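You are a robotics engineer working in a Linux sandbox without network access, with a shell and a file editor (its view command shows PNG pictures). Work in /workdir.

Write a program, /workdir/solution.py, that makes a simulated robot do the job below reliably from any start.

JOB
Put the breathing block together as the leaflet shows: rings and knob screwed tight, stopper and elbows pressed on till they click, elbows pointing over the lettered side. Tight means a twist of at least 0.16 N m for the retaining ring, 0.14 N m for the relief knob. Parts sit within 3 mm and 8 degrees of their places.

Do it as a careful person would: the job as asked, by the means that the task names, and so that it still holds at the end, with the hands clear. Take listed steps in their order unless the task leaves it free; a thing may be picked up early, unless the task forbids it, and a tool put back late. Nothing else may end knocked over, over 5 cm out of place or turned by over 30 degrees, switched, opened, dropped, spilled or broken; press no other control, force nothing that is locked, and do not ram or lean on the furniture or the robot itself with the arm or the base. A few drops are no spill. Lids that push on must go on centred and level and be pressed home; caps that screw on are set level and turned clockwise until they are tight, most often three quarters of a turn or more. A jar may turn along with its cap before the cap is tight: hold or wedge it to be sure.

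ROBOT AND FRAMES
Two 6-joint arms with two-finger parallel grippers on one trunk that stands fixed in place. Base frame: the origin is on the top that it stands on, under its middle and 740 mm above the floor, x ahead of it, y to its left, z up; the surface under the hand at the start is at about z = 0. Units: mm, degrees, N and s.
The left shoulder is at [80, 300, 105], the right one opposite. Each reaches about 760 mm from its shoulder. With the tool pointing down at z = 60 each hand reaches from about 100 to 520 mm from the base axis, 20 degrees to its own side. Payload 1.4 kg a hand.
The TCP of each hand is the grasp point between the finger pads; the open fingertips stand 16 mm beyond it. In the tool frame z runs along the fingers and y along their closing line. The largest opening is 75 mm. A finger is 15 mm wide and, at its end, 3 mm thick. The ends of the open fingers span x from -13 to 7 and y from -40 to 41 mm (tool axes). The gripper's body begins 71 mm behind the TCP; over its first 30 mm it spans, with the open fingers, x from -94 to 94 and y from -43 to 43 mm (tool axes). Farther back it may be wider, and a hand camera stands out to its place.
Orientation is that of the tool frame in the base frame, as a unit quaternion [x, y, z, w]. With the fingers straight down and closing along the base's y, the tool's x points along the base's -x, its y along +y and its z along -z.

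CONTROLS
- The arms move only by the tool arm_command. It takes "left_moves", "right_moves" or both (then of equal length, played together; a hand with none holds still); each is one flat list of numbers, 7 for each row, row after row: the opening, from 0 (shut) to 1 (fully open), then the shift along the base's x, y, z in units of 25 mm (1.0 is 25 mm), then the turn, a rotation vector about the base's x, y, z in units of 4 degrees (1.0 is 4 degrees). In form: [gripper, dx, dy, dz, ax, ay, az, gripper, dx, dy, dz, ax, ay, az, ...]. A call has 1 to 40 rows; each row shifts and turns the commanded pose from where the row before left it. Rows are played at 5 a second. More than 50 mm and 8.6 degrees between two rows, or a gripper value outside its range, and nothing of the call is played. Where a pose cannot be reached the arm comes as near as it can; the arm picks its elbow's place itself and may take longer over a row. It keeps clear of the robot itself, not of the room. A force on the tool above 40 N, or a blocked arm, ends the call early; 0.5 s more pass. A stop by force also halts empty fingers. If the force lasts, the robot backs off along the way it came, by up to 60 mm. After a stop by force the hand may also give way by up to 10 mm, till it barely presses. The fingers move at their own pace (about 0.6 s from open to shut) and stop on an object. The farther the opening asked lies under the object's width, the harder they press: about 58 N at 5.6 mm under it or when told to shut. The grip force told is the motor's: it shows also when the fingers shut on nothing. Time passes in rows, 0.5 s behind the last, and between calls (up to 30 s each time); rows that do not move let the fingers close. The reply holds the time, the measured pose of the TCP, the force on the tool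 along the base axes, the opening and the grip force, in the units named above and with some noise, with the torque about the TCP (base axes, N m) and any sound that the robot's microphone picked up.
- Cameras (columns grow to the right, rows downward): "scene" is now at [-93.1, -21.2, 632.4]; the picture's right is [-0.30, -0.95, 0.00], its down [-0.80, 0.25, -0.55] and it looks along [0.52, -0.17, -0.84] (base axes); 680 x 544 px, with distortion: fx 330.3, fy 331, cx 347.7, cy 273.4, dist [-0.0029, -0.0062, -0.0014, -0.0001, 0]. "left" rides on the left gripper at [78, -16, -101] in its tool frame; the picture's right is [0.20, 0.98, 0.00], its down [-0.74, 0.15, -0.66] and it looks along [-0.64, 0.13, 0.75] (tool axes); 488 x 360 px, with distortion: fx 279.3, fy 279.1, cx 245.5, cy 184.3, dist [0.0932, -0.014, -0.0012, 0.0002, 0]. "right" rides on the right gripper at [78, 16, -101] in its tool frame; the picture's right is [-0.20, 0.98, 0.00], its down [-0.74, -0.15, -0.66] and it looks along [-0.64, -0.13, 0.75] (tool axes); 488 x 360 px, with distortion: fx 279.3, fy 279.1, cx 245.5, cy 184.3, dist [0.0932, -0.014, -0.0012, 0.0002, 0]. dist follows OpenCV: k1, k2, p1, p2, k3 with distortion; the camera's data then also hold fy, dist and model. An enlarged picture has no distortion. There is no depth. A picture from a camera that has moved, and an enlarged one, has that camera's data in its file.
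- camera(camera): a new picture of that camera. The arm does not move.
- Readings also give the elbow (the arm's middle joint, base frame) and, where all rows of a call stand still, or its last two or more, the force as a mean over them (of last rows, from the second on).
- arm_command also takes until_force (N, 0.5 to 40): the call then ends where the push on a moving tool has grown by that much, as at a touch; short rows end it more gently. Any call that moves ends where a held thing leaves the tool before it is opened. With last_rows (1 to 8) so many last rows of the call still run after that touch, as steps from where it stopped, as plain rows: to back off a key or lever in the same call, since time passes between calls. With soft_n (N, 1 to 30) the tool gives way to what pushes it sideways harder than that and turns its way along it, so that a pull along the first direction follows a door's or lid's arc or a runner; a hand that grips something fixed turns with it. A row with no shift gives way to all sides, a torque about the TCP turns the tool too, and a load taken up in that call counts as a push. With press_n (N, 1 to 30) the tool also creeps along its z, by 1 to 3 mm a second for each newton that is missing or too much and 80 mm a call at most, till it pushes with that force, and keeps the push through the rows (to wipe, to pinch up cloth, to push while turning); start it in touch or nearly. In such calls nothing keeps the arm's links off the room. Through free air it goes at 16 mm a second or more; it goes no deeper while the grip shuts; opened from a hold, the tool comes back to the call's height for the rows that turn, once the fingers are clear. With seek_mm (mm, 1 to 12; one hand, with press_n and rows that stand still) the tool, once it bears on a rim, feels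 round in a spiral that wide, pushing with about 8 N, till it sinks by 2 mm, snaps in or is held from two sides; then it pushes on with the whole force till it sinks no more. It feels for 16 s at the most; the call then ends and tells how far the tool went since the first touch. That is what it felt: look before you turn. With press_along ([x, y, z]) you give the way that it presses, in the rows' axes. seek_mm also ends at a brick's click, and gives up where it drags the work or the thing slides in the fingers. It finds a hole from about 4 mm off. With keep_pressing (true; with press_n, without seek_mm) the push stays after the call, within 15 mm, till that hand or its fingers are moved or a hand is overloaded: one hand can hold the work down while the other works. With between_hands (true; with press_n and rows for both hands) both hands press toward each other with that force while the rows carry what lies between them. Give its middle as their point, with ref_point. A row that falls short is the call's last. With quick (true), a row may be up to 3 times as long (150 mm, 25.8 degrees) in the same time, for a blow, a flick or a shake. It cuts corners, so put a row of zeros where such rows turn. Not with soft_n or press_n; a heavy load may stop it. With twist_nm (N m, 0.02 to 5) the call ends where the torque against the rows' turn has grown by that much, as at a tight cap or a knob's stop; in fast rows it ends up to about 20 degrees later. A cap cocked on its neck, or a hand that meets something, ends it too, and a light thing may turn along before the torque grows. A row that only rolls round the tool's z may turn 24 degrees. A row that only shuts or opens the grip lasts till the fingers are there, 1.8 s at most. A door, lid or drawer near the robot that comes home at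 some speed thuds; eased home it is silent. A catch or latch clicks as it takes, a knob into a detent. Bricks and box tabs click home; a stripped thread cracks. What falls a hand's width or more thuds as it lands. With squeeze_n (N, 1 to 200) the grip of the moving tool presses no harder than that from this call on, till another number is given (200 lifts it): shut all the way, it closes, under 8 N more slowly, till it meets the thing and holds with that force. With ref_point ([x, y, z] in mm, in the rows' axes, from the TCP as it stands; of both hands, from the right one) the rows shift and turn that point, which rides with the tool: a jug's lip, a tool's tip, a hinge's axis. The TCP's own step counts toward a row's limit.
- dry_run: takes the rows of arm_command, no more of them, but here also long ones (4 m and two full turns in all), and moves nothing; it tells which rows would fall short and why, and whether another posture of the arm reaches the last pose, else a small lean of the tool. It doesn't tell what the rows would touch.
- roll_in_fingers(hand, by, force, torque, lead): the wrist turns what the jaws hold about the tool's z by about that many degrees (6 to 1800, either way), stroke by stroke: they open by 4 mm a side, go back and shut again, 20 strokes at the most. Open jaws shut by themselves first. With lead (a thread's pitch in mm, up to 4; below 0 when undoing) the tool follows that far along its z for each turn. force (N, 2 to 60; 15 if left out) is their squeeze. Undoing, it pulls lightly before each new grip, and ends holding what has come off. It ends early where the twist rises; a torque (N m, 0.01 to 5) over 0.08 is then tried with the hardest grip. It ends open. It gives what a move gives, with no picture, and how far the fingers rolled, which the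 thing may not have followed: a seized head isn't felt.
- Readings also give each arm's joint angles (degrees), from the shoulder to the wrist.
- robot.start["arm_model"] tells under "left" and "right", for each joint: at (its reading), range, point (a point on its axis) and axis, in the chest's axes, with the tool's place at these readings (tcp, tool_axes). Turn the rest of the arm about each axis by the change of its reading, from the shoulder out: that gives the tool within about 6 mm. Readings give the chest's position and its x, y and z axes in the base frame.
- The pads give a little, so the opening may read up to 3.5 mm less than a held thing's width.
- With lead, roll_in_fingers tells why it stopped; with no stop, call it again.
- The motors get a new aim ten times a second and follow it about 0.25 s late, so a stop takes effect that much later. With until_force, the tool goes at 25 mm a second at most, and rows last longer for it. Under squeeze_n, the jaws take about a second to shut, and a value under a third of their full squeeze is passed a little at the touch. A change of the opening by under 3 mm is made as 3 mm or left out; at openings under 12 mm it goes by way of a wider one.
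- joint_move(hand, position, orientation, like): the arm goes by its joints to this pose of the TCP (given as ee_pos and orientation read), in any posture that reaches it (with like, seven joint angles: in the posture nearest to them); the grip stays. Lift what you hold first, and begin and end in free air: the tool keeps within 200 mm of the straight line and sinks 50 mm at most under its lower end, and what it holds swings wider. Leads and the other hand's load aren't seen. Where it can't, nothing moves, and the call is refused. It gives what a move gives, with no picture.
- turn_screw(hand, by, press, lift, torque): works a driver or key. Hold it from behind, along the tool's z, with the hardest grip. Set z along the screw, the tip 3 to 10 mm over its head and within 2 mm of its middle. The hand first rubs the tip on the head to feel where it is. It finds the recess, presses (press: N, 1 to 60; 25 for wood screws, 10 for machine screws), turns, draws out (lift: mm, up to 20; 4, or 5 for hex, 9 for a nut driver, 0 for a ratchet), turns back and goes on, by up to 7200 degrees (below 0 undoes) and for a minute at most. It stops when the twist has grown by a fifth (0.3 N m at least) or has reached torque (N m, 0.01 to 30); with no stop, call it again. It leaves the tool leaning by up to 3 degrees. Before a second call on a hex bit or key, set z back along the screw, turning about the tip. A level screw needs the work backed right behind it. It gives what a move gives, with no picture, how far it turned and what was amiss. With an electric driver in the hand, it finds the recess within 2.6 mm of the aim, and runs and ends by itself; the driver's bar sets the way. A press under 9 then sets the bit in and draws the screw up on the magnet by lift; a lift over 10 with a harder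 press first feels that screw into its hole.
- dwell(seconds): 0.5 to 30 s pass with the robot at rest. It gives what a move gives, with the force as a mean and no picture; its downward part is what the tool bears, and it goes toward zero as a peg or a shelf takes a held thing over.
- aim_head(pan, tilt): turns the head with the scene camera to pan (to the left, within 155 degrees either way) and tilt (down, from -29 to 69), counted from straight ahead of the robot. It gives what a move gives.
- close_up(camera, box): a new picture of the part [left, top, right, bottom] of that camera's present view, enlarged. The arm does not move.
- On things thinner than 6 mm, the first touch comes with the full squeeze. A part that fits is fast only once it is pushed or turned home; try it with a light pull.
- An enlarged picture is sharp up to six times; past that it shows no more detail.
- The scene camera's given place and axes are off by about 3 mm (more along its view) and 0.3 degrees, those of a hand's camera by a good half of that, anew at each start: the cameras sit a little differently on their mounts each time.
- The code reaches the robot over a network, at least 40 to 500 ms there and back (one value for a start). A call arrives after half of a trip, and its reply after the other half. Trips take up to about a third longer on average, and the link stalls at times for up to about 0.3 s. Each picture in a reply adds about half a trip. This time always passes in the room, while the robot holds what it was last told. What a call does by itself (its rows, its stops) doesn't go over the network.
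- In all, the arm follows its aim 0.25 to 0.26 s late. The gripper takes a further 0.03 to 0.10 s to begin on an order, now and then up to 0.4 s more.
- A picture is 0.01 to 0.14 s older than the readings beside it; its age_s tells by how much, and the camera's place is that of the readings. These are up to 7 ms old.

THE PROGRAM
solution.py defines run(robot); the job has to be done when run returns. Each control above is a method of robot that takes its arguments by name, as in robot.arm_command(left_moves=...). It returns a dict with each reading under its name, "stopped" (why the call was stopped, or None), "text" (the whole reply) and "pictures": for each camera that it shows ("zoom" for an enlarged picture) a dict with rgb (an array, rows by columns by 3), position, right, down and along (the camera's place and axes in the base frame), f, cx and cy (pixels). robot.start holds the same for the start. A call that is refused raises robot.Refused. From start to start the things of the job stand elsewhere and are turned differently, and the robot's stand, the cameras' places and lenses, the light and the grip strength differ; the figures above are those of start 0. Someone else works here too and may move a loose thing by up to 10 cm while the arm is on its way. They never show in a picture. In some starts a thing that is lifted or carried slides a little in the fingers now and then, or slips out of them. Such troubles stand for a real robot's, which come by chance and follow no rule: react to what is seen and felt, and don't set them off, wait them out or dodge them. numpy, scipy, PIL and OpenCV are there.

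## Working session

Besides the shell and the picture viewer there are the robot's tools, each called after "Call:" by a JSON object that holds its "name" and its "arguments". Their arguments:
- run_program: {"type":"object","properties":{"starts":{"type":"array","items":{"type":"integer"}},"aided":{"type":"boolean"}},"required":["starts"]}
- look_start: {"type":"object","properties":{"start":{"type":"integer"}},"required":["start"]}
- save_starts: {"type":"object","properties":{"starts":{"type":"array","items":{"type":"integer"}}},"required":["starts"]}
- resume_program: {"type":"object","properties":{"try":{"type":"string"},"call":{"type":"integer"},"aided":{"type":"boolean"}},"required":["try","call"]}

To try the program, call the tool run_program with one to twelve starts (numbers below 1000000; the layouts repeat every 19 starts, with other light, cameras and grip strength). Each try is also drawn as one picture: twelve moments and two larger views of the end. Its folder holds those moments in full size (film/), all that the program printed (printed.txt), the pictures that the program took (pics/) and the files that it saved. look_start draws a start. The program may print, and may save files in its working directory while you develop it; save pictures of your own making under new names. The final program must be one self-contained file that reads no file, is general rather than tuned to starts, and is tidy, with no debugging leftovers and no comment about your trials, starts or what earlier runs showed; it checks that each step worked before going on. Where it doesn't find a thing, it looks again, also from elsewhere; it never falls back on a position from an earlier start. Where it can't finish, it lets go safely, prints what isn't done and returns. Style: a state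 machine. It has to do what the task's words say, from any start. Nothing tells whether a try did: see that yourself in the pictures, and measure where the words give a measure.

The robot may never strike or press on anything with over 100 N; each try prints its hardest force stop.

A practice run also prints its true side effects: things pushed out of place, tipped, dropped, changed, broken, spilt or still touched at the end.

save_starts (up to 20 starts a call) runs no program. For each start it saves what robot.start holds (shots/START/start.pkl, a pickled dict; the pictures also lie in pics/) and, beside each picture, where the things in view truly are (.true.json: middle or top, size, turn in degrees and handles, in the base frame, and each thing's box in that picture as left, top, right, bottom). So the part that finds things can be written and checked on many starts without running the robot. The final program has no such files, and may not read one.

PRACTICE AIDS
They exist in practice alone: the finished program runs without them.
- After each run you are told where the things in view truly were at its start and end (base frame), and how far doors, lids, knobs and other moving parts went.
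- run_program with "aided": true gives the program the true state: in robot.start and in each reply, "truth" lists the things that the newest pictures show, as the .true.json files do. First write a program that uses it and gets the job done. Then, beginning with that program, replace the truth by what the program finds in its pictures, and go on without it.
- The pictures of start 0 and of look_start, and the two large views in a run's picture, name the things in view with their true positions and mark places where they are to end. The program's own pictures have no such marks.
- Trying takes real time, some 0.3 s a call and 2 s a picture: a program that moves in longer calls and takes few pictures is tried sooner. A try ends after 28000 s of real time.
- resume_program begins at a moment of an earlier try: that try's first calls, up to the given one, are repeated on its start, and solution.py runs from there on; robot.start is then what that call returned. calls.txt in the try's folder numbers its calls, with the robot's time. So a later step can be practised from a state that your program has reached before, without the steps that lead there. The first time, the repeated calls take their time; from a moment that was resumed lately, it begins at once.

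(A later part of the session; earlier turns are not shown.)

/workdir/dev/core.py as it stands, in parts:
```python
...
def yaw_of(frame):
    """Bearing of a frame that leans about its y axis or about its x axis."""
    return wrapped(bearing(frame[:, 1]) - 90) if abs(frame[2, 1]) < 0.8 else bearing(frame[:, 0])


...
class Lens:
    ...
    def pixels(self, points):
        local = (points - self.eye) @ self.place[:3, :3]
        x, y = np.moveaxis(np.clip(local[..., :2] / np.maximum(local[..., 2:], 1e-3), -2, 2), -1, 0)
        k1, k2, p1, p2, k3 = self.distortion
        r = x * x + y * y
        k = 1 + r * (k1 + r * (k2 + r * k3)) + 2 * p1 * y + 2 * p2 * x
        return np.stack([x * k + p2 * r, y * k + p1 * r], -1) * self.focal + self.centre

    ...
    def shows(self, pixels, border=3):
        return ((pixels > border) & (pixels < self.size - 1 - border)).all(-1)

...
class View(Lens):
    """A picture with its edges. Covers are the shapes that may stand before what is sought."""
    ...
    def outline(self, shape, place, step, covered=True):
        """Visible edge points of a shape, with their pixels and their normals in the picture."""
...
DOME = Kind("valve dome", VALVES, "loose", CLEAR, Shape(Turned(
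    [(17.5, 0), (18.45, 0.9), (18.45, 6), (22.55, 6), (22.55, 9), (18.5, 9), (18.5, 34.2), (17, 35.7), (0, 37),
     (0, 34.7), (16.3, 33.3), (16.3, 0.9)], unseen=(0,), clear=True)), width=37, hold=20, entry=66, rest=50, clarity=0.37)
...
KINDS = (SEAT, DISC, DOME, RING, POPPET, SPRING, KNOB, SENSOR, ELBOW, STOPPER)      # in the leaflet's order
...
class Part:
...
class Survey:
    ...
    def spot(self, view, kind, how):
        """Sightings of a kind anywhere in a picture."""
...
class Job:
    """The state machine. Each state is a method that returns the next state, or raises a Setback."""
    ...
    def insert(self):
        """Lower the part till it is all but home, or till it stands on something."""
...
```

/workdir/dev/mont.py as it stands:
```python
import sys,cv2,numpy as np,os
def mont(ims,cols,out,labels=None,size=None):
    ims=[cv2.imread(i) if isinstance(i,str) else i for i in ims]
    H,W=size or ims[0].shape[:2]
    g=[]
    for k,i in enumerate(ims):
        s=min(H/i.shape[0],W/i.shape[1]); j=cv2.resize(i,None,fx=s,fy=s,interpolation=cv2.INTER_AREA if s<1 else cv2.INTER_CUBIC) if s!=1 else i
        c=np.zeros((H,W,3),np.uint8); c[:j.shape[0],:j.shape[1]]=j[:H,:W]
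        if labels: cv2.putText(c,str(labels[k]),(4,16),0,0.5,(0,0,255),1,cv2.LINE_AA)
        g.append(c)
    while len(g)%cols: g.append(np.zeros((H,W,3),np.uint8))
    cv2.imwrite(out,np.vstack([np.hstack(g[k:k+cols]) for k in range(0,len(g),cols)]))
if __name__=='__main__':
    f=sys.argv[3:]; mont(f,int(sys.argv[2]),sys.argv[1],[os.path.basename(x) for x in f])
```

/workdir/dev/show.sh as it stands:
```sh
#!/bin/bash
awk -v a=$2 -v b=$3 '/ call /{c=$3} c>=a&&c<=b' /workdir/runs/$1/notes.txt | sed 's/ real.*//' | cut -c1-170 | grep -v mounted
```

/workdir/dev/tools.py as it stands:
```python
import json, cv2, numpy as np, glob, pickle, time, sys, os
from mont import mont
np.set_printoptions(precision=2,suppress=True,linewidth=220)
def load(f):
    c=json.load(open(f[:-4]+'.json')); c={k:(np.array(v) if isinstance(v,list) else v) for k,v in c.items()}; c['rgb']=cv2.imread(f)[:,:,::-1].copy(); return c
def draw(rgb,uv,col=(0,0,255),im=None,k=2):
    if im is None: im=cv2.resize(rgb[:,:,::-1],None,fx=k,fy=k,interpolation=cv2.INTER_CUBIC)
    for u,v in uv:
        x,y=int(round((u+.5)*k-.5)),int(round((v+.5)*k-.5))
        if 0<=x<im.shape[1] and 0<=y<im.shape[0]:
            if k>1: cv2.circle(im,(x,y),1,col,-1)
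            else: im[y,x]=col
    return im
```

```bash
cd /workdir; python3 dev/summ.py 025 | cut -c1-1300
```

```text
025_start38 FINISH call 807 t 1389.90 real 1918 cpu 92 mb 308 
   seat>R10:1 seat>R12:1 disc>R12:1 <!124 INJECT carry valve disc [303.6 -263.7 107.0]> <!124 CARRY: dropped> disc>R20:4 <!147 INJECT carry valve disc [211.9 -70.5 189.6]> THUD <!147 CARRY: dropped> disc>R-2:4 [part 0.55 #29] [part 0.46 #30] <!158 APPROACH: valve disc is not where it was> disc>R-2:4 [part 0.55 #31] [part 0.42 #32] ! disc>R-5:4 [part 0.56 #34] dome>R10:1 dome>R10:1 ring>R7:3 (0.72,1173) ring>R10:4 <!366 INJECT carry retaining ring [370.0 -44.4 127.5]> THUD <!366 CARRY: dropped> <!372 SURVEY: row 3 steps farther than a row can; nothing moved> ring>R7:4 (0.53,1093) popp>R27:4 spri>R17:3 knob>R-10:7 <!533 INJECT align relief knob [221.9 -263.9 98.5]> <!533 ALIGN: dropped> knob>R5:6 (0.66,1166) sens>R12:2 sens>R17:2 elbo>R17:4 elbo>R20:4 stop>R20:2 <!807 The breathing block is put together.>
025_start44 FINISH call 262 t 740.10 real 890 cpu 236 mb 307 
   seat>R15:1 <!58 INJECT carry valve seat [300.3 2.7 107.8]> THUD <!58 CARRY: dropped> seat>R7:1 seat~L-17:42 <!104 GRASP: fingers are 36 mm apart, which does not fit valve seat> seat~L-15:42 ! seat~L-12:42 <!134 GRASP: fingers are 35 mm apart, which does not fit valve seat> seat~L-10:42 ! seat~R5:41 [part 0.58 #23] ! seat~L-5:41 ! seat~R0:40 [part 0.55 #27] [part 0.55 #28] ! seat~L-5:42 ! seat~L-20:48 ! seat~L-17:49 <!239 GRASP: fingers are 36 mm apart, which does not fit valve seat> seat~L-17:50 ! <!262 Not done: valve seat on INSP valve port.> ! ! ! ! ! ! ! ! ! ! ! ! ! !
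025_start46 FINISH call 308 t 781.80 real 1023 cpu 272 mb 562 
   seat>L10:1 seat>R12:1 disc>L10:0 disc>R12:1 <!150 INJECT carry valve disc [375.6 -159.5 122.0]> THUD <!150 CARRY: dropped> disc>R10:3 [part 0.57 #37] [part 0.40 #38] <!161 APPROACH: valve disc is not where it was> disc>R10:4 [part 0.58 #39] [part 0.38 #40] ! disc>R12:4 [part 0.47 #41] ! disc>R15:5 [part 0.43 #42] ! disc~L-12:62 [part 0.22 #43 d14] ! disc~R2:26 [part 0.79 #44 d12] <!258 GRASP: fingers are 0 mm apart, which does not fit valve disc> disc~R5:23 [part 0.45 #46 d10] <!269 APPROACH: valve disc is not where it was> disc>R15:7 [part 0.09 #47] ! disc>L12:3 [part 0.30 #48] ! <!308 Not done: valve disc on EXP valve port.> ! ! ! ! ! ! ! ! ! ! ! !
025_start47 FINISH call 429 t 1260.50 real 1983 cpu 920 mb 510 
   seat>R7:1 seat>R15:1 <!91 INJECT carry valve seat [317.7 70.4 95.7]> <!91 CARRY: dropped> seat>R12:1 disc>R12:1 disc>L17:1 dome>R10:0 <!208 INJECT carry valve dome [328.2 -109.2 128.7]> <!208 CARRY: dropped> dome>L17:1 dome~R52:40 [held 0.66 #64 d4] dome>R17:2 [part 0.49 #66] <!278 APPROACH: valve dome is not where it was> dome~R25:7 [part 0.48 #67] ! dome~L25:8 [part 0.12 #68 d12] ! dome~L37:40 [part 0.23 #69 d10] ! dome~L35:11 [part 0.14 #70 d14] ! dome~L-20:11 [part 0.22 #71 d15] ! dome~L15:12 [part 0.23 #72 d13] ! dome~L-20:11 [part 0.16 #73] ! <!429 Not done: valve dome on INSP valve port.> ! ! ! ! ! ! ! ! ! !
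025_start49 FINISH call 420 t 951.10 real 1181 cpu 278 mb 510 
   seat>R12:1 <!57 INJECT align valve seat [377.7 -44.2 89.6]> <!57 ALIGN: dropped> seat>L17:2 seat>R17:4 <!113 INJECT carry valve seat [380.4 -46.6 90.8]> <!113 CARRY: dropped> seat>R17:4 disc>R12:1 <!165 INJECT carry valve disc [347.1 -225.0 125.8]> THUD <!165 CARRY: dropped> disc>L17:1 disc>L-50:inf disc~R47:76 disc~L-32:46 [part 0.25 #49] <!234 APPROACH: valve disc is not where it was> disc~L-32:46 [part 0.24 #50] ! disc~L-32:47 [part 0.24 #51] ! disc~L-32:46 [part 0.24 #52] ! disc~L-30:50 [part 0.22 #53 d12] ! disc~L-32:50 [part 0.25 #54] ! disc~R42:53 <!299 INJECT carry valve disc [180.8 -40.4 29.3]> <!299 SET_DOWN: dropped> disc>R20:4 [part 0.31 #58] <!311 APPROACH: valve disc is not where it was> disc~R-5:76 [part 0.08 #59 d12] ! disc~R-5:74 [part 0.04 #60 d17] ! disc~L50:42 [held 0.90 #64 d4] <!420 Not done: valve disc on EXP valve port.> ! ! ! ! ! ! ! ! ! ! ! !
025_start50 FINISH call 939 t 1967.70 real 3130 cpu 171 mb 308 
   seat>R10:1 seat>L12:1 disc>R10:1 disc>L15:2 <!155 INJECT carry valve disc [387.9 103.2 104.2]> <!155 CARRY: dropped> disc>L22:5 <!179 INJECT carry valve disc [392.2 100.6 85.1]> <!179 CARRY: dropped> disc>L20:5 dome>R12:1 dome>L17:1 ring>R5:3 <!311 INJECT screw> <!311 SCREW: interrupted> ring>L12:5 (0.64,1089) <!423 TEXT left hand out of reach, approached as far as arm can: row 1 (row 1: arm can't take that pose from this posture; sh> ring>R20:20 [block 0.25 #95] [held 0.93 #96 d6] <!481 INJECT align retaining ring [316.2 -123.4 103.3]> <!481 ALIGN: dropped> ring>R10:20 (0.82,1085) popp>L15:1 <!584 INJECT carry relief poppet [472.4 90.1 79.8]> <!584 CARRY: dropped> popp>L15:1 spri>L15:1 knob>R7:3 (0.51,1169) sens>L15:1 sens>R12:1 elbo>R12:3 <!821 Lifting to try again: hose elbow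 stands 21 mm high.> elbo>L15:4 [block 0.51 #188 d4] <!870 Lifting to try again: hose elbow stands 10 mm high.> [held 0.84 #194 d7] stop>R12:1 <!939 The breathing block is put together.>
025_start53 FINISH call 947 t 1706.50 real 2429 cpu 136 mb 307 
   seat>R10:1 seat>R7:1 disc>R10:0 disc>R7:0 dome>R10:1 <!183 INJECT carry valve dome [266.5 -513.4 127.9]> THUD <!183 CARRY: dropped> dome>R10:1 [part 0.06 #48 d14] <!194 APPROACH: valve dome is not where it was> dome>R10:1 <!212 INJECT align valve dome [358.4 -375.0 107.3]> <!212 ALIGN: dropped> dome~R2:37 <!237 INJECT carry valve dome [261.1 -406.2 128.3]> <!237 SET_DOWN: dropped> dome~R52:41 dome~R52:13 dome>R7:1 ring>R2:3 (0.77,1100) ring>R7:3 <!425 INJECT carry retaining ring [340.4 -265.1 136.7]> <!425 CARRY: dropped> ring~L52:39 [part 1.00 #90 d11] [part 0.22 #91] <!437 APPROACH: retaining ring is not where it was> ring~L52:40 [part 0.90 #92 d9] [part 0.22 #93] ! ring~L52:39 [part 0.21 #95] ! ring~L52:39 [part 0.35 #97] ! ring~L50:40 ring~L50:16 ring>R10:4 (0.91,1091) popp>R15:2 spri>R17:3 [part 1.01 #128 d9] knob>R-7:5 (0.64,1169) sens>R10:1 sens>R10:1 elbo>R15:3 elbo>R17:5 [part 1.18 #183 d10] stop>R10:1 [part 1.13 #194 d9] <!947 The breathing block is put together.>
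025_start56 FINISH call 857 t 1645.20 real 2365 cpu 94 mb 481 
   seat>R12:1 seat>R12:1 disc>R12:1 disc>R15:1 dome>R12:1 dome>L17:1 ring>R17:5 (0.61,1093) ring>R22:8 <!327 INJECT carry retaining ring [485.5 -318.6 119.8]> <!327 CARRY: dropped> ring>L-50:inf ring~R50:29 ring>R5:4 (0.93,1088) popp>R30:3 spri>R37:8 knob>R12:4 (0.52,1166) sens>R10:1 sens>L12:1 elbo>L17:2 <!712 INJECT carry hose elbow [270.5 223.0 93.5]> <!712 CARRY: dropped> elbo>L17:2 <!733 INJECT carry hose elbow [292.4 179.0 119.2]> <!733 CARRY: dropped> elbo>L17:3 elbo>R10:3 stop>R10:1 <!857 The breathing block is put together.>
```

```bash
cd /workdir && awk '/ call /{c=$3} c>=120&&c<=205' runs/025_start38/notes.txt | sed 's/ real.*//' | grep -v '^    ' | grep -v 'mounted valve seat' | cut -c1-150 | head -70; ls runs/025_start38/pics | sed -n '60,100p' | tr '\n' ' '
```

```text
LIFT call 122 t 204.60
  held 0.93 0.93 0.93 0.92 [-0.1 -0.3 -1.1 -0.2 0.5 -0.0] w 11.40 #25
CARRY call 124 t 206.20
>> INJECT carry valve disc [303.6 -263.7 107.0]
>> CARRY: dropped
RECOVER call 128 t 217.10
SURVEY call 130 t 219.30
  block [305.4 -233.1] 179.90 2 True views 3 weak [('valve disc', 0.69, 0, 'EXP valve')] lack []
CHOOSE call 135 t 227.00
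  PLAN valve disc right cost 4.50 at [358.8 149.5 14.1] turn 60 tilt 20.00 INSP valve lean 0.00
APPROACH call 135 t 227.00
  part 0.76 [0.8 -0.8 2.9 0.4 0.5 -0.0] #26
  part 0.75 [-0.7 0.4 0.8 -0.1 0.0 0.0] #27
GRASP call 141 t 254.20
LIFT call 145 t 259.40
  held 0.84 0.83 0.83 0.84 [1.6 -0.2 0.2 0.3 -0.1 0.0] w 11.40 #28
CARRY call 147 t 261.00
>> INJECT carry valve disc [211.9 -70.5 189.6]
>> CARRY: dropped
RECOVER call 151 t 270.30
SURVEY call 153 t 272.50
  mounted valve disc 0.60 [-0.7 -0.9 -0.0 -0.0 0.0 0.0]
  block [305.2 -233.1] 179.92 2 True views 3 weak [] lack []
CHOOSE call 158 t 281.60
  PLAN valve disc right cost 3.72 at [215.9 -141.9 6.0] turn 90 tilt -2.50 INSP valve lean 0.00
APPROACH call 158 t 281.60
  part 0.55 [1.6 1.6 0.6 0.5 1.7 0.0] #29
  part 0.46 [-0.5 -1.6 2.8 0.4 -0.7 -0.0] #30
>> APPROACH: the valve disc is not where it was
RECOVER call 163 t 294.60
SURVEY call 164 t 296.40
  mounted valve disc 0.59 [0.3 0.8 -0.0 0.0 0.0 0.0]
  block [305.3 -233.0] 179.89 2 True views 3 weak [] lack []
CHOOSE call 170 t 307.30
  PLAN valve disc right cost 4.38 at [215.8 -141.8 6.3] turn 90 tilt -2.50 INSP valve lean 0.00
APPROACH call 170 t 307.30
  part 0.55 [1.8 1.9 0.6 0.0 0.4 0.0] #31
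  part 0.42 [-0.0 0.3 -0.8 0.1 -0.9 -0.0] #32
>> APPROACH: the valve disc is not where it was
RECOVER call 175 t 320.00
SURVEY call 176 t 321.70
  mounted valve disc 0.60 [-0.7 -1.0 -0.0 -0.0 0.0 0.0]
  block [305.3 -233.0] 179.89 2 True views 3 weak [] lack []
CHOOSE call 182 t 332.60
  PLAN valve disc right cost 3.74 at [215.7 -141.8 6.4] turn 80 tilt -5.00 INSP valve lean 0.00
APPROACH call 182 t 332.60
  part 0.60 [2.2 1.9 -0.5 -0.4 -2.1 -0.0] #33
  part 0.56 [-0.2 0.0 0.2 0.4 0.5 -0.0] #34
GRASP call 187 t 345.20
LIFT call 191 t 350.20
  held 1.07 1.07 1.07 1.07 [0.8 -0.2 0.3 -0.0 -0.1 0.0] w 11.00 #35
CARRY call 193 t 351.80
  block 0.42 [0.2 0.2 -0.4 -0.1 -0.1 -0.0] foot [0.4 -1.2 94.0] #36
  held 0.87 0.91 0.87 0.87 [-0.0 0.0 0.0 0.2 0.2 -0.0] w 11.00 #37
ALIGN call 196 t 358.80
  held 0.90 0.52 0.90 0.90 [-0.0 0.0 0.0 0.0 0.0 -0.0] w 11.00 #38
  block 0.42 [0.0 0.0 -0.1 -0.1 0.0 0.0] foot [-0.8 -1.2 88.0] #39
  held 0.90 0.55 0.90 0.90 [-0.0 0.0 0.1 -0.0 0.0 -0.0] w 11.00 #40
  block 0.43 [0.4 0.2 -0.0 -0.0 -0.0 0.0] foot [-0.3 -0.9 83.9] #41
INSERT call 202 t 361.70
RELEASE call 205 t 366.80
067_zoom.png 074_zoom.json 074_zoom.png 076_right.json 076_right.png 077_zoom.json 077_zoom.png 080_zoom.json 080_zoom.png 081_right.json 081_right.png 083_zoom.json 083_zoom.png 084_right.json 084_right.png 091_right.json 091_right.png 092_zoom.json 092_zoom.png 096_zoom.json 096_zoom.png 097_zoom.json 097_zoom.png 098_zoom.json 098_zoom.png 102_zoom.json 102_zoom.png 104_zoom.json 104_zoom.png 111_zoom.json 111_zoom.png 113_right.json 113_right.png 114_zoom.json 114_zoom.png 116_zoom.json 116_zoom.png 117_right.json 117_right.png 119_zoom.json 119_zoom.png 
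```

```bash
cd /workdir && python3 dev/mont.py tmp/m.png 3 runs/025_start38/ov/030.jpg runs/025_start46/ov/038.jpg runs/025_start49/ov/{045,049}.jpg runs/025_start47/ov/{063,066}.jpg runs/025_start53/ov/{090,091}.jpg runs/025_start44/ov/016.jpg; dev/show.sh 025_start49 200 236 | grep -v '^    '; dev/show.sh 025_start47 245 280 | grep -v '^    '
```

```text
CHECK call 200 t 330.20
  block 0.43 [-0.0 0.2 -0.1 0.1 -0.2 0.1] foot  #43
>> The valve disc is on the INSP valve port.
  check valve disc 0.89 [-0.1 -0.3 0.1 0.1 0.2 -0.0] #44
SURVEY call 202 t 330.20
  block [351.6 -36.2] -109.10 2 True views 3 weak [('valve disc', 1.27, 127, None)] lack []
CHOOSE call 207 t 339.80
  PLAN valve disc left cost inf at [313.7 -244.6 16.4] turn 0 tilt -50.00 EXP valve lean 127.21
  PLAN valve disc right cost 75.74 at [313.7 -244.6 16.4] turn 0 tilt 47.50 None lean 127.21 [160.0 100.0 8.4] 127.05
APPROACH call 207 t 339.80
  part 0.92 [-0.7 -4.1 -0.7 -0.3 -1.4 -1.1] #45
  part 0.88 [-0.4 1.3 0.1 0.0 0.1 0.1] #46
GRASP call 211 t 351.40
LIFT call 215 t 357.00
  held 1.08 1.08 1.07 0.73 [-0.2 -0.4 -0.5 -0.1 -0.0 -0.0] w 24.50 #47
SET_DOWN call 217 t 359.00
  held 0.99 0.99 0.99 0.67 [-0.0 -0.0 0.1 -0.3 0.0 -0.0] w 24.50 #48
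>> The valve disc is put down for a new grip.
SURVEY call 227 t 375.10
  block [351.6 -36.2] -109.10 2 True views 4 weak [('valve disc', 1.28, 128, None)] lack []
CHOOSE call 234 t 385.40
  PLAN valve disc left cost 45.50 at [165.5 102.4 8.4] turn 0 tilt -32.50 None lean 127.61 [180.0 -40.0 6.0] 0.00
APPROACH call 234 t 385.40
  part 0.25 [-2.6 -0.1 -0.7 -0.1 -0.1 -6.1] #49
>> APPROACH: the valve disc is not where it was
RECOVER call 236 t 402.30
SURVEY call 245 t 460.60
  block [304.7 -41.4] -168.05 2 True views 3 weak [('valve dome', 1.28, -180, None)] lack []
CHOOSE call 251 t 472.60
  PLAN valve dome right cost 39.82 at [378.0 -306.6 26.4] turn 210 tilt 52.50 None lean -179.62 [280.0 -400.0 28.8] 99.13
APPROACH call 251 t 472.60
  part 1.06 [-3.6 -4.1 -2.1 -0.2 -0.2 -0.0] #62
  part 1.18 [-0.5 1.3 -0.3 -0.1 0.1 -0.0] #63
GRASP call 255 t 488.00
LIFT call 259 t 494.60
  held 0.66 0.51 0.66 0.52 [2.8 -0.2 -1.8 0.3 -4.4 -0.0] w 44.10 #64
SET_DOWN call 261 t 496.90
  held 0.70 0.38 0.70 0.69 [-1.9 -0.0 0.6 0.0 2.4 -0.0] w 44.10 #65
>> The valve dome is put down for a new grip.
SURVEY call 273 t 520.40
  block [304.7 -41.4] -168.05 2 True views 3 weak [('valve dome', 0.7, 0, None)] lack []
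CHOOSE call 278 t 527.50
  PLAN valve dome right cost 1.78 at [382.4 -53.1 77.3] turn 200 tilt 17.50 INSP valve lean 0.00
APPROACH call 278 t 527.50
  part 0.49 [1.5 -2.1 -3.8 0.8 0.4 -0.0] #66
>> APPROACH: the valve dome is not where it was
RECOVER call 280 t 547.00
```

View /workdir/tmp/m.png

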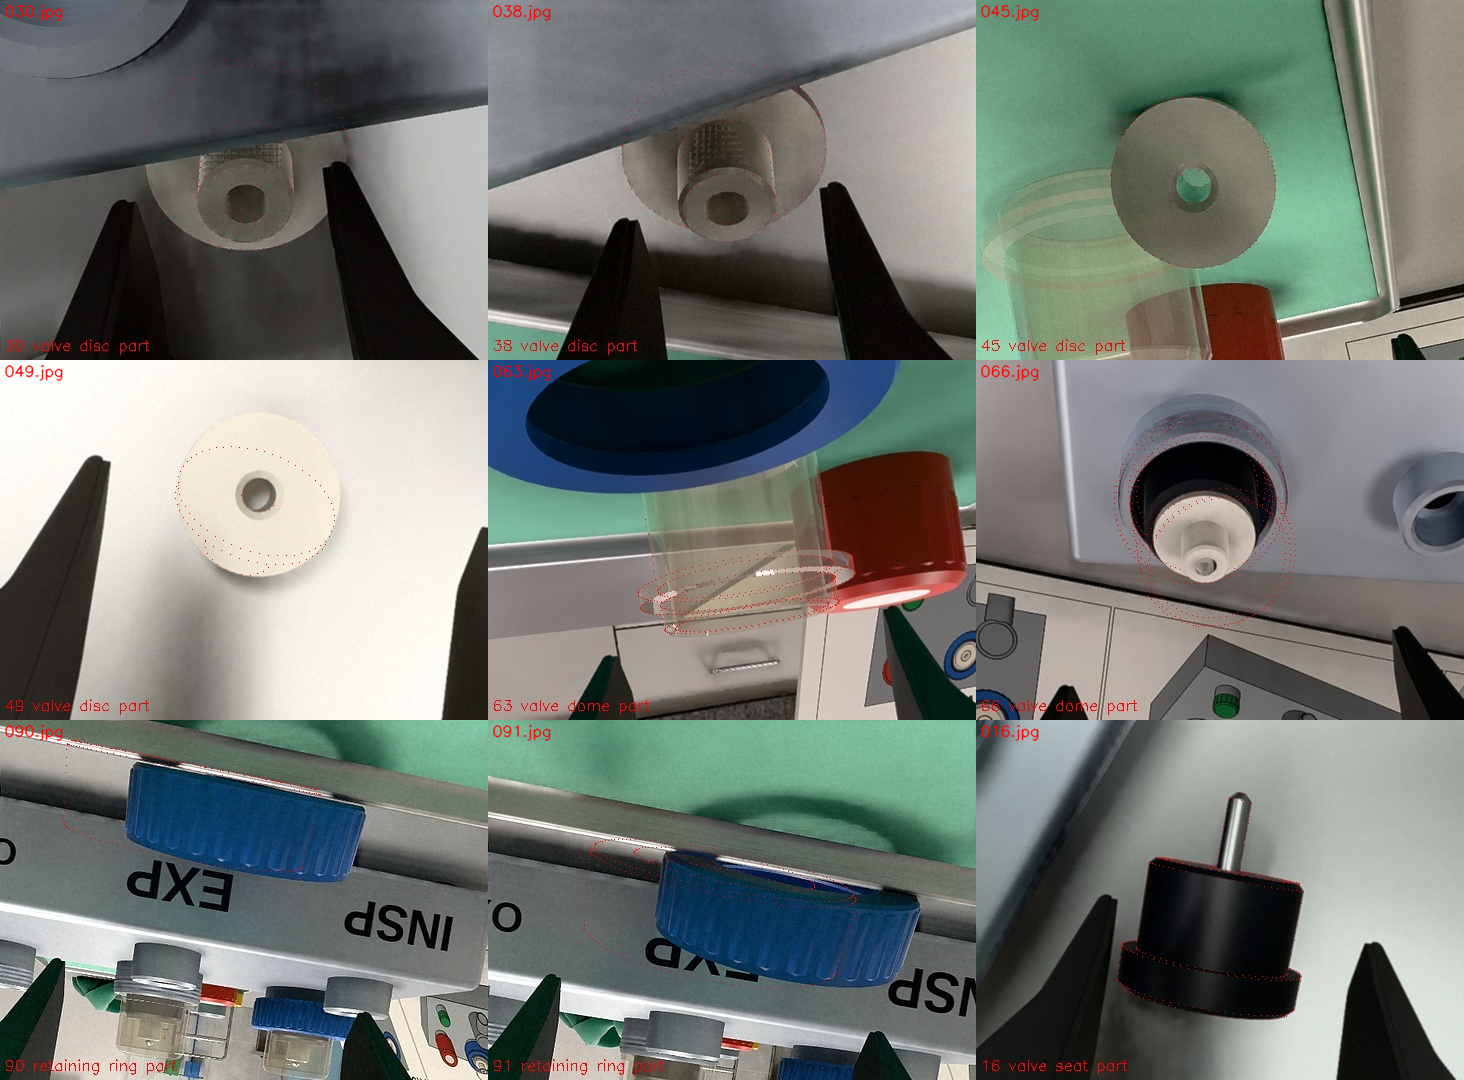

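```bash
cd /workdir && ls runs/025_start47/pics | grep -E '^27[3-9].*png' | tr '\n' ' '; cat > tmp/sv8.py <<'E'
import sys; sys.path.insert(0,'dev'); sys.path.insert(0,'tmp')
from pl1 import *
def mk(run,i):
    j=Job(R); b=j.bench; BEN=pickle.load(open('runs/%s/bench.pkl'%run,'rb'))
    b.block,b.trays,b.leaflet,ps=BEN[i]; b.parts=[Part(KINDS[k],P,m,port) for k,P,m,port in ps]; return j,b
j,b=mk('025_start47',-1); b.parts=[p for p in b.parts if p.port or p.kind is not DOME]
T=np.array([281,-403,28.])
v=[v for v in (View(load(f)) for f in sorted(glob.glob('runs/025_start47/pics/27[3-8]_zoom.png'))) if v.shows(v.pixels(T),60)][0]
fs=[]; x,y=(2*v.pixels(T)).astype(int)
for how in ('fallen','askew'):
    ps=[p for p in j.surveyor.spot(v,DOME,how)]
    for p in sorted(ps,key=lambda p:-p.merit)[:8]: print(how,round(p.merit,2),p.middle,p.place[2,:3],round(yaw_of(p.place)))
    for p in sorted(ps,key=lambda p:-p.merit+(norm(p.middle-T)>30))[:2]:
        im=draw(v.picture['rgb'],v.outline(p.kind.shape,p.place,3)[1]); f='tmp/o%d.png'%len(fs); cv2.imwrite(f,im[y-150:y+150,x-170:x+170]); fs.append(f)
os.system('python3 dev/mont.py tmp/m.png 4 '+' '.join(fs))
E
python3 tmp/sv8.py
```

```text
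278_left.png 279_zoom.png Traceback (most recent call last):
  File "/workdir/tmp/sv8.py", line 8, in <module>
    v=[v for v in (View(load(f)) for f in sorted(glob.glob('runs/025_start47/pics/27[3-8]_zoom.png'))) if v.shows(v.pixels(T),60)][0]
      ~~~~~~~~~~~~~~~~~~~~~~~~~~~~~~~~~~~~~~~~~~~~~~~~~~~~~~~~~~~~~~~~~~~~~~~~~~~~~~~~~~~~~~~~~~~~~~~~~~~~~~~~~~~~~~~~~~~~~~~~~~~~^^^
IndexError: list index out of range
```

View /workdir/tmp/m.png

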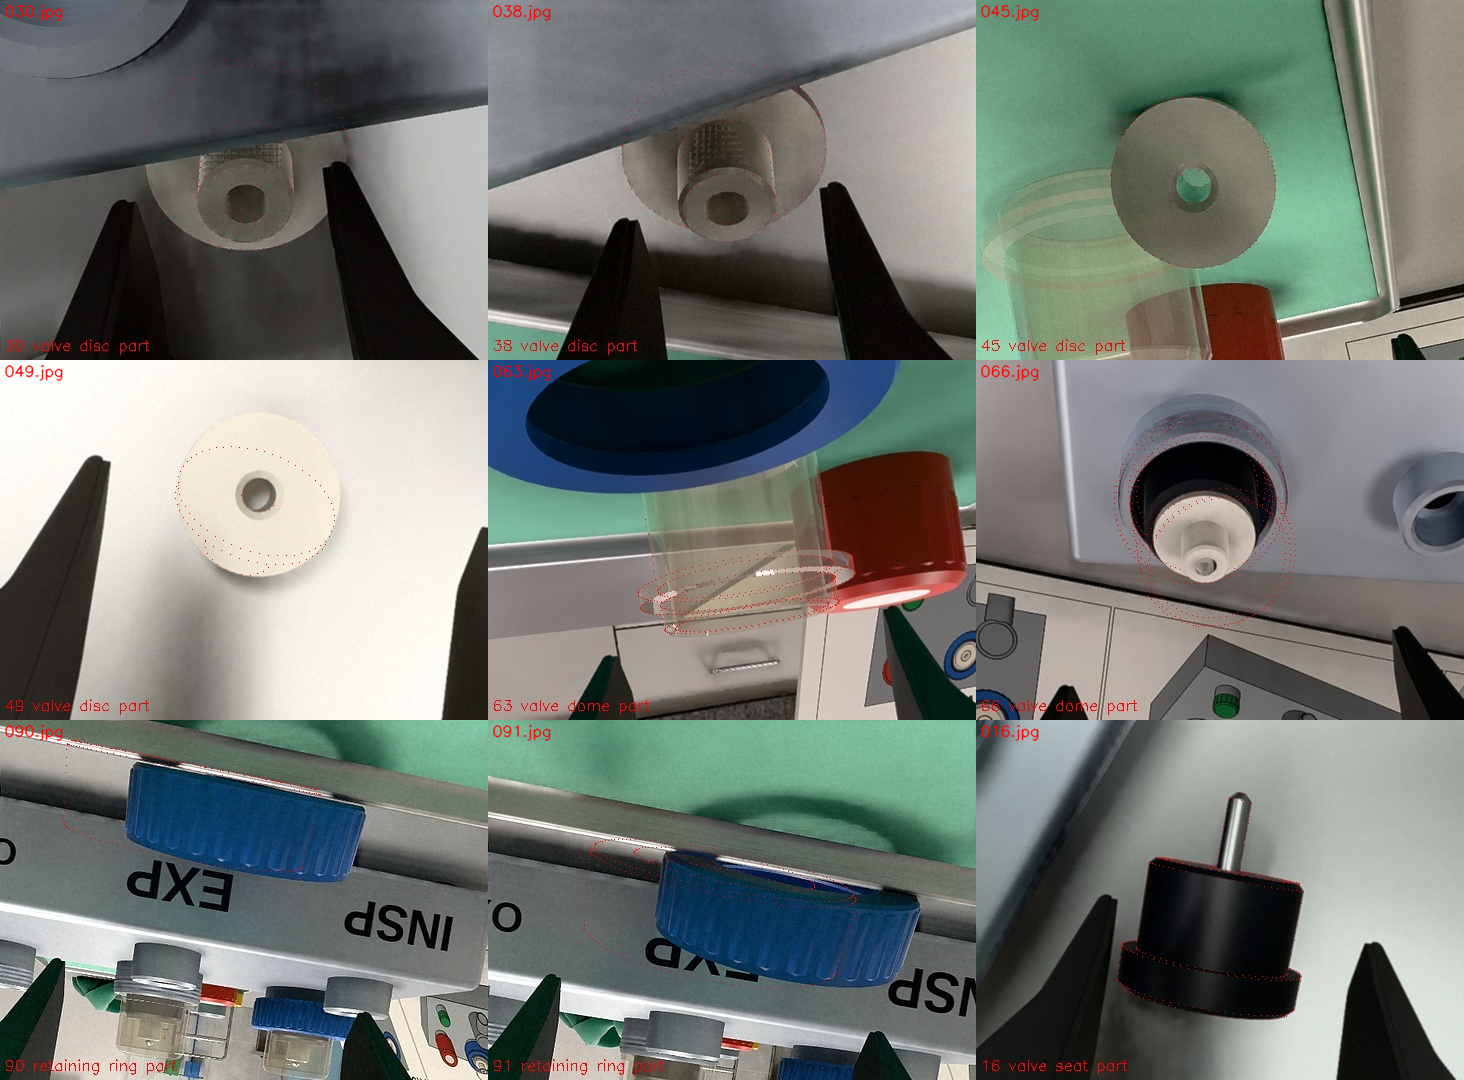

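```bash
cd /workdir && rm tmp/m.png; sed -i "s#27\[3-8\]_zoom#28[0-9]_zoom#" tmp/sv8.py && sed -i 's/if v.shows(v.pixels(T),60)\]/if v.eye[2]>500 and v.shows(v.pixels(T),60)]/' tmp/sv8.py && python3 tmp/sv8.py
```

```text
fallen 1.28 [ 377.99 -306.66   26.44] [ 0.01  0.   -1.  ] 0
fallen 0.88 [ 393.23 -316.33   28.74] [-0.99 -0.   -0.16] -32
fallen 0.86 [ 393.32 -316.19   28.77] [-0.99  0.   -0.16] -32
fallen 0.8 [ 377.63 -305.58   28.79] [-0.99  0.   -0.16] 141
fallen 0.79 [ 374.45 -306.64   28.72] [-0.99  0.   -0.16] 158
fallen 0.78 [ 376.24 -305.73   28.78] [-0.99 -0.   -0.15] 148
fallen 0.67 [ 396.41 -315.7    28.75] [-0.99 -0.   -0.16] -22
fallen 0.54 [ 394.84 -309.78   28.76] [-0.99 -0.   -0.16] -6
askew 1.17 [ 373.48 -304.03   31.48] [-1.   -0.    0.08] 148
askew 0.91 [ 381.67 -308.56   33.44] [-0.66  0.    0.76] 146
askew 0.91 [ 393.34 -316.28   30.77] [-1.   -0.    0.02] -32
askew 0.82 [ 379.64 -307.71   32.26] [-0.77  0.   -0.64] -31
askew 0.8 [ 397.66 -316.15   29.78] [-0.21 -0.    0.98] 19
askew 0.77 [ 396.27 -314.86   29.81] [-0.21 -0.    0.98] 86
askew 0.76 [ 386.48 -312.11   32.46] [-0.46 -0.    0.89] 148
askew 0.33 [ 387.44 -200.25   33.44] [-0.94  0.    0.33] -86
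```

View /workdir/tmp/m.png

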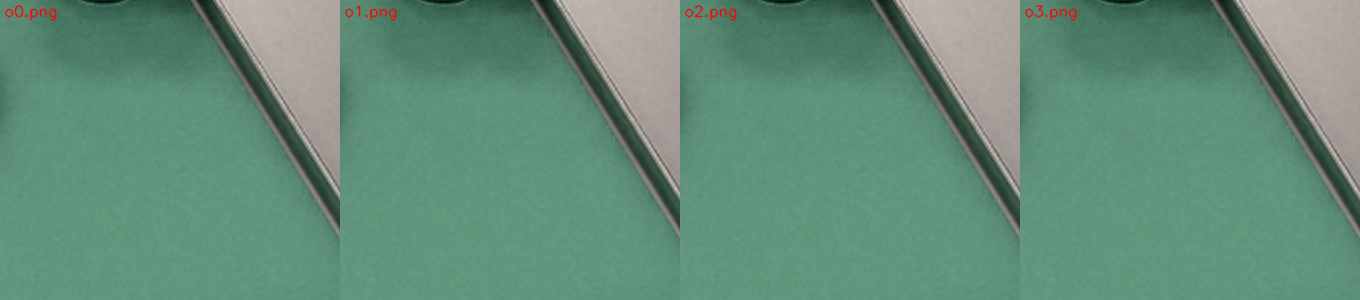

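```bash
cd /workdir && rm tmp/m.png; sed -i "s#sorted(glob.glob('runs/025_start47/pics/28\[0-9\]_zoom.png'))#sorted(glob.glob('runs/025_start47/pics/3[01]*_zoom.png'))[::-1]#" tmp/sv8.py && python3 tmp/sv8.py
```

```text
fallen 0.42 [ 275.32 -391.86   28.71] [-0.99 -0.   -0.16] -17
fallen 0.42 [ 275.27 -391.8    28.74] [-0.99  0.   -0.16] -17
fallen 0.41 [ 274.99 -391.65   28.67] [-0.99  0.   -0.16] 168
fallen 0.34 [ 272.59 -390.33   28.76] [-0.99  0.   -0.16] 167
fallen 0.21 [ 211.04 -112.87   60.73] [-0.99 -0.   -0.17] 104
fallen 0.19 [ 394.96 -212.39   28.76] [-0.99 -0.   -0.16] -79
fallen 0.19 [ 377.13 -172.71   20.75] [-0.98 -0.   -0.18] 95
fallen 0.18 [ 375.63 -203.49   28.75] [-0.99 -0.   -0.16] 79
askew 0.43 [ 269.35 -389.06   33.49] [-0.68 -0.    0.73] 132
askew 0.41 [ 269.54 -389.12   33.5 ] [-0.68  0.    0.74] 132
askew 0.39 [ 270.54 -389.46   32.15] [-0.66 -0.   -0.75] -46
askew 0.32 [ 386.99 -200.28   33.44] [-0.94  0.    0.33] -86
askew 0.3 [ 436.39 -192.93   32.25] [-0.73 -0.   -0.68] -180
askew 0.28 [ 428.6  -197.71   33.45] [-0.75 -0.    0.66] 1
askew 0.27 [ 436.44 -216.89   32.23] [-0.73  0.   -0.68] 179
askew 0.25 [ 482.2  -178.67   25.46] [-0.75  0.    0.66] 1
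```

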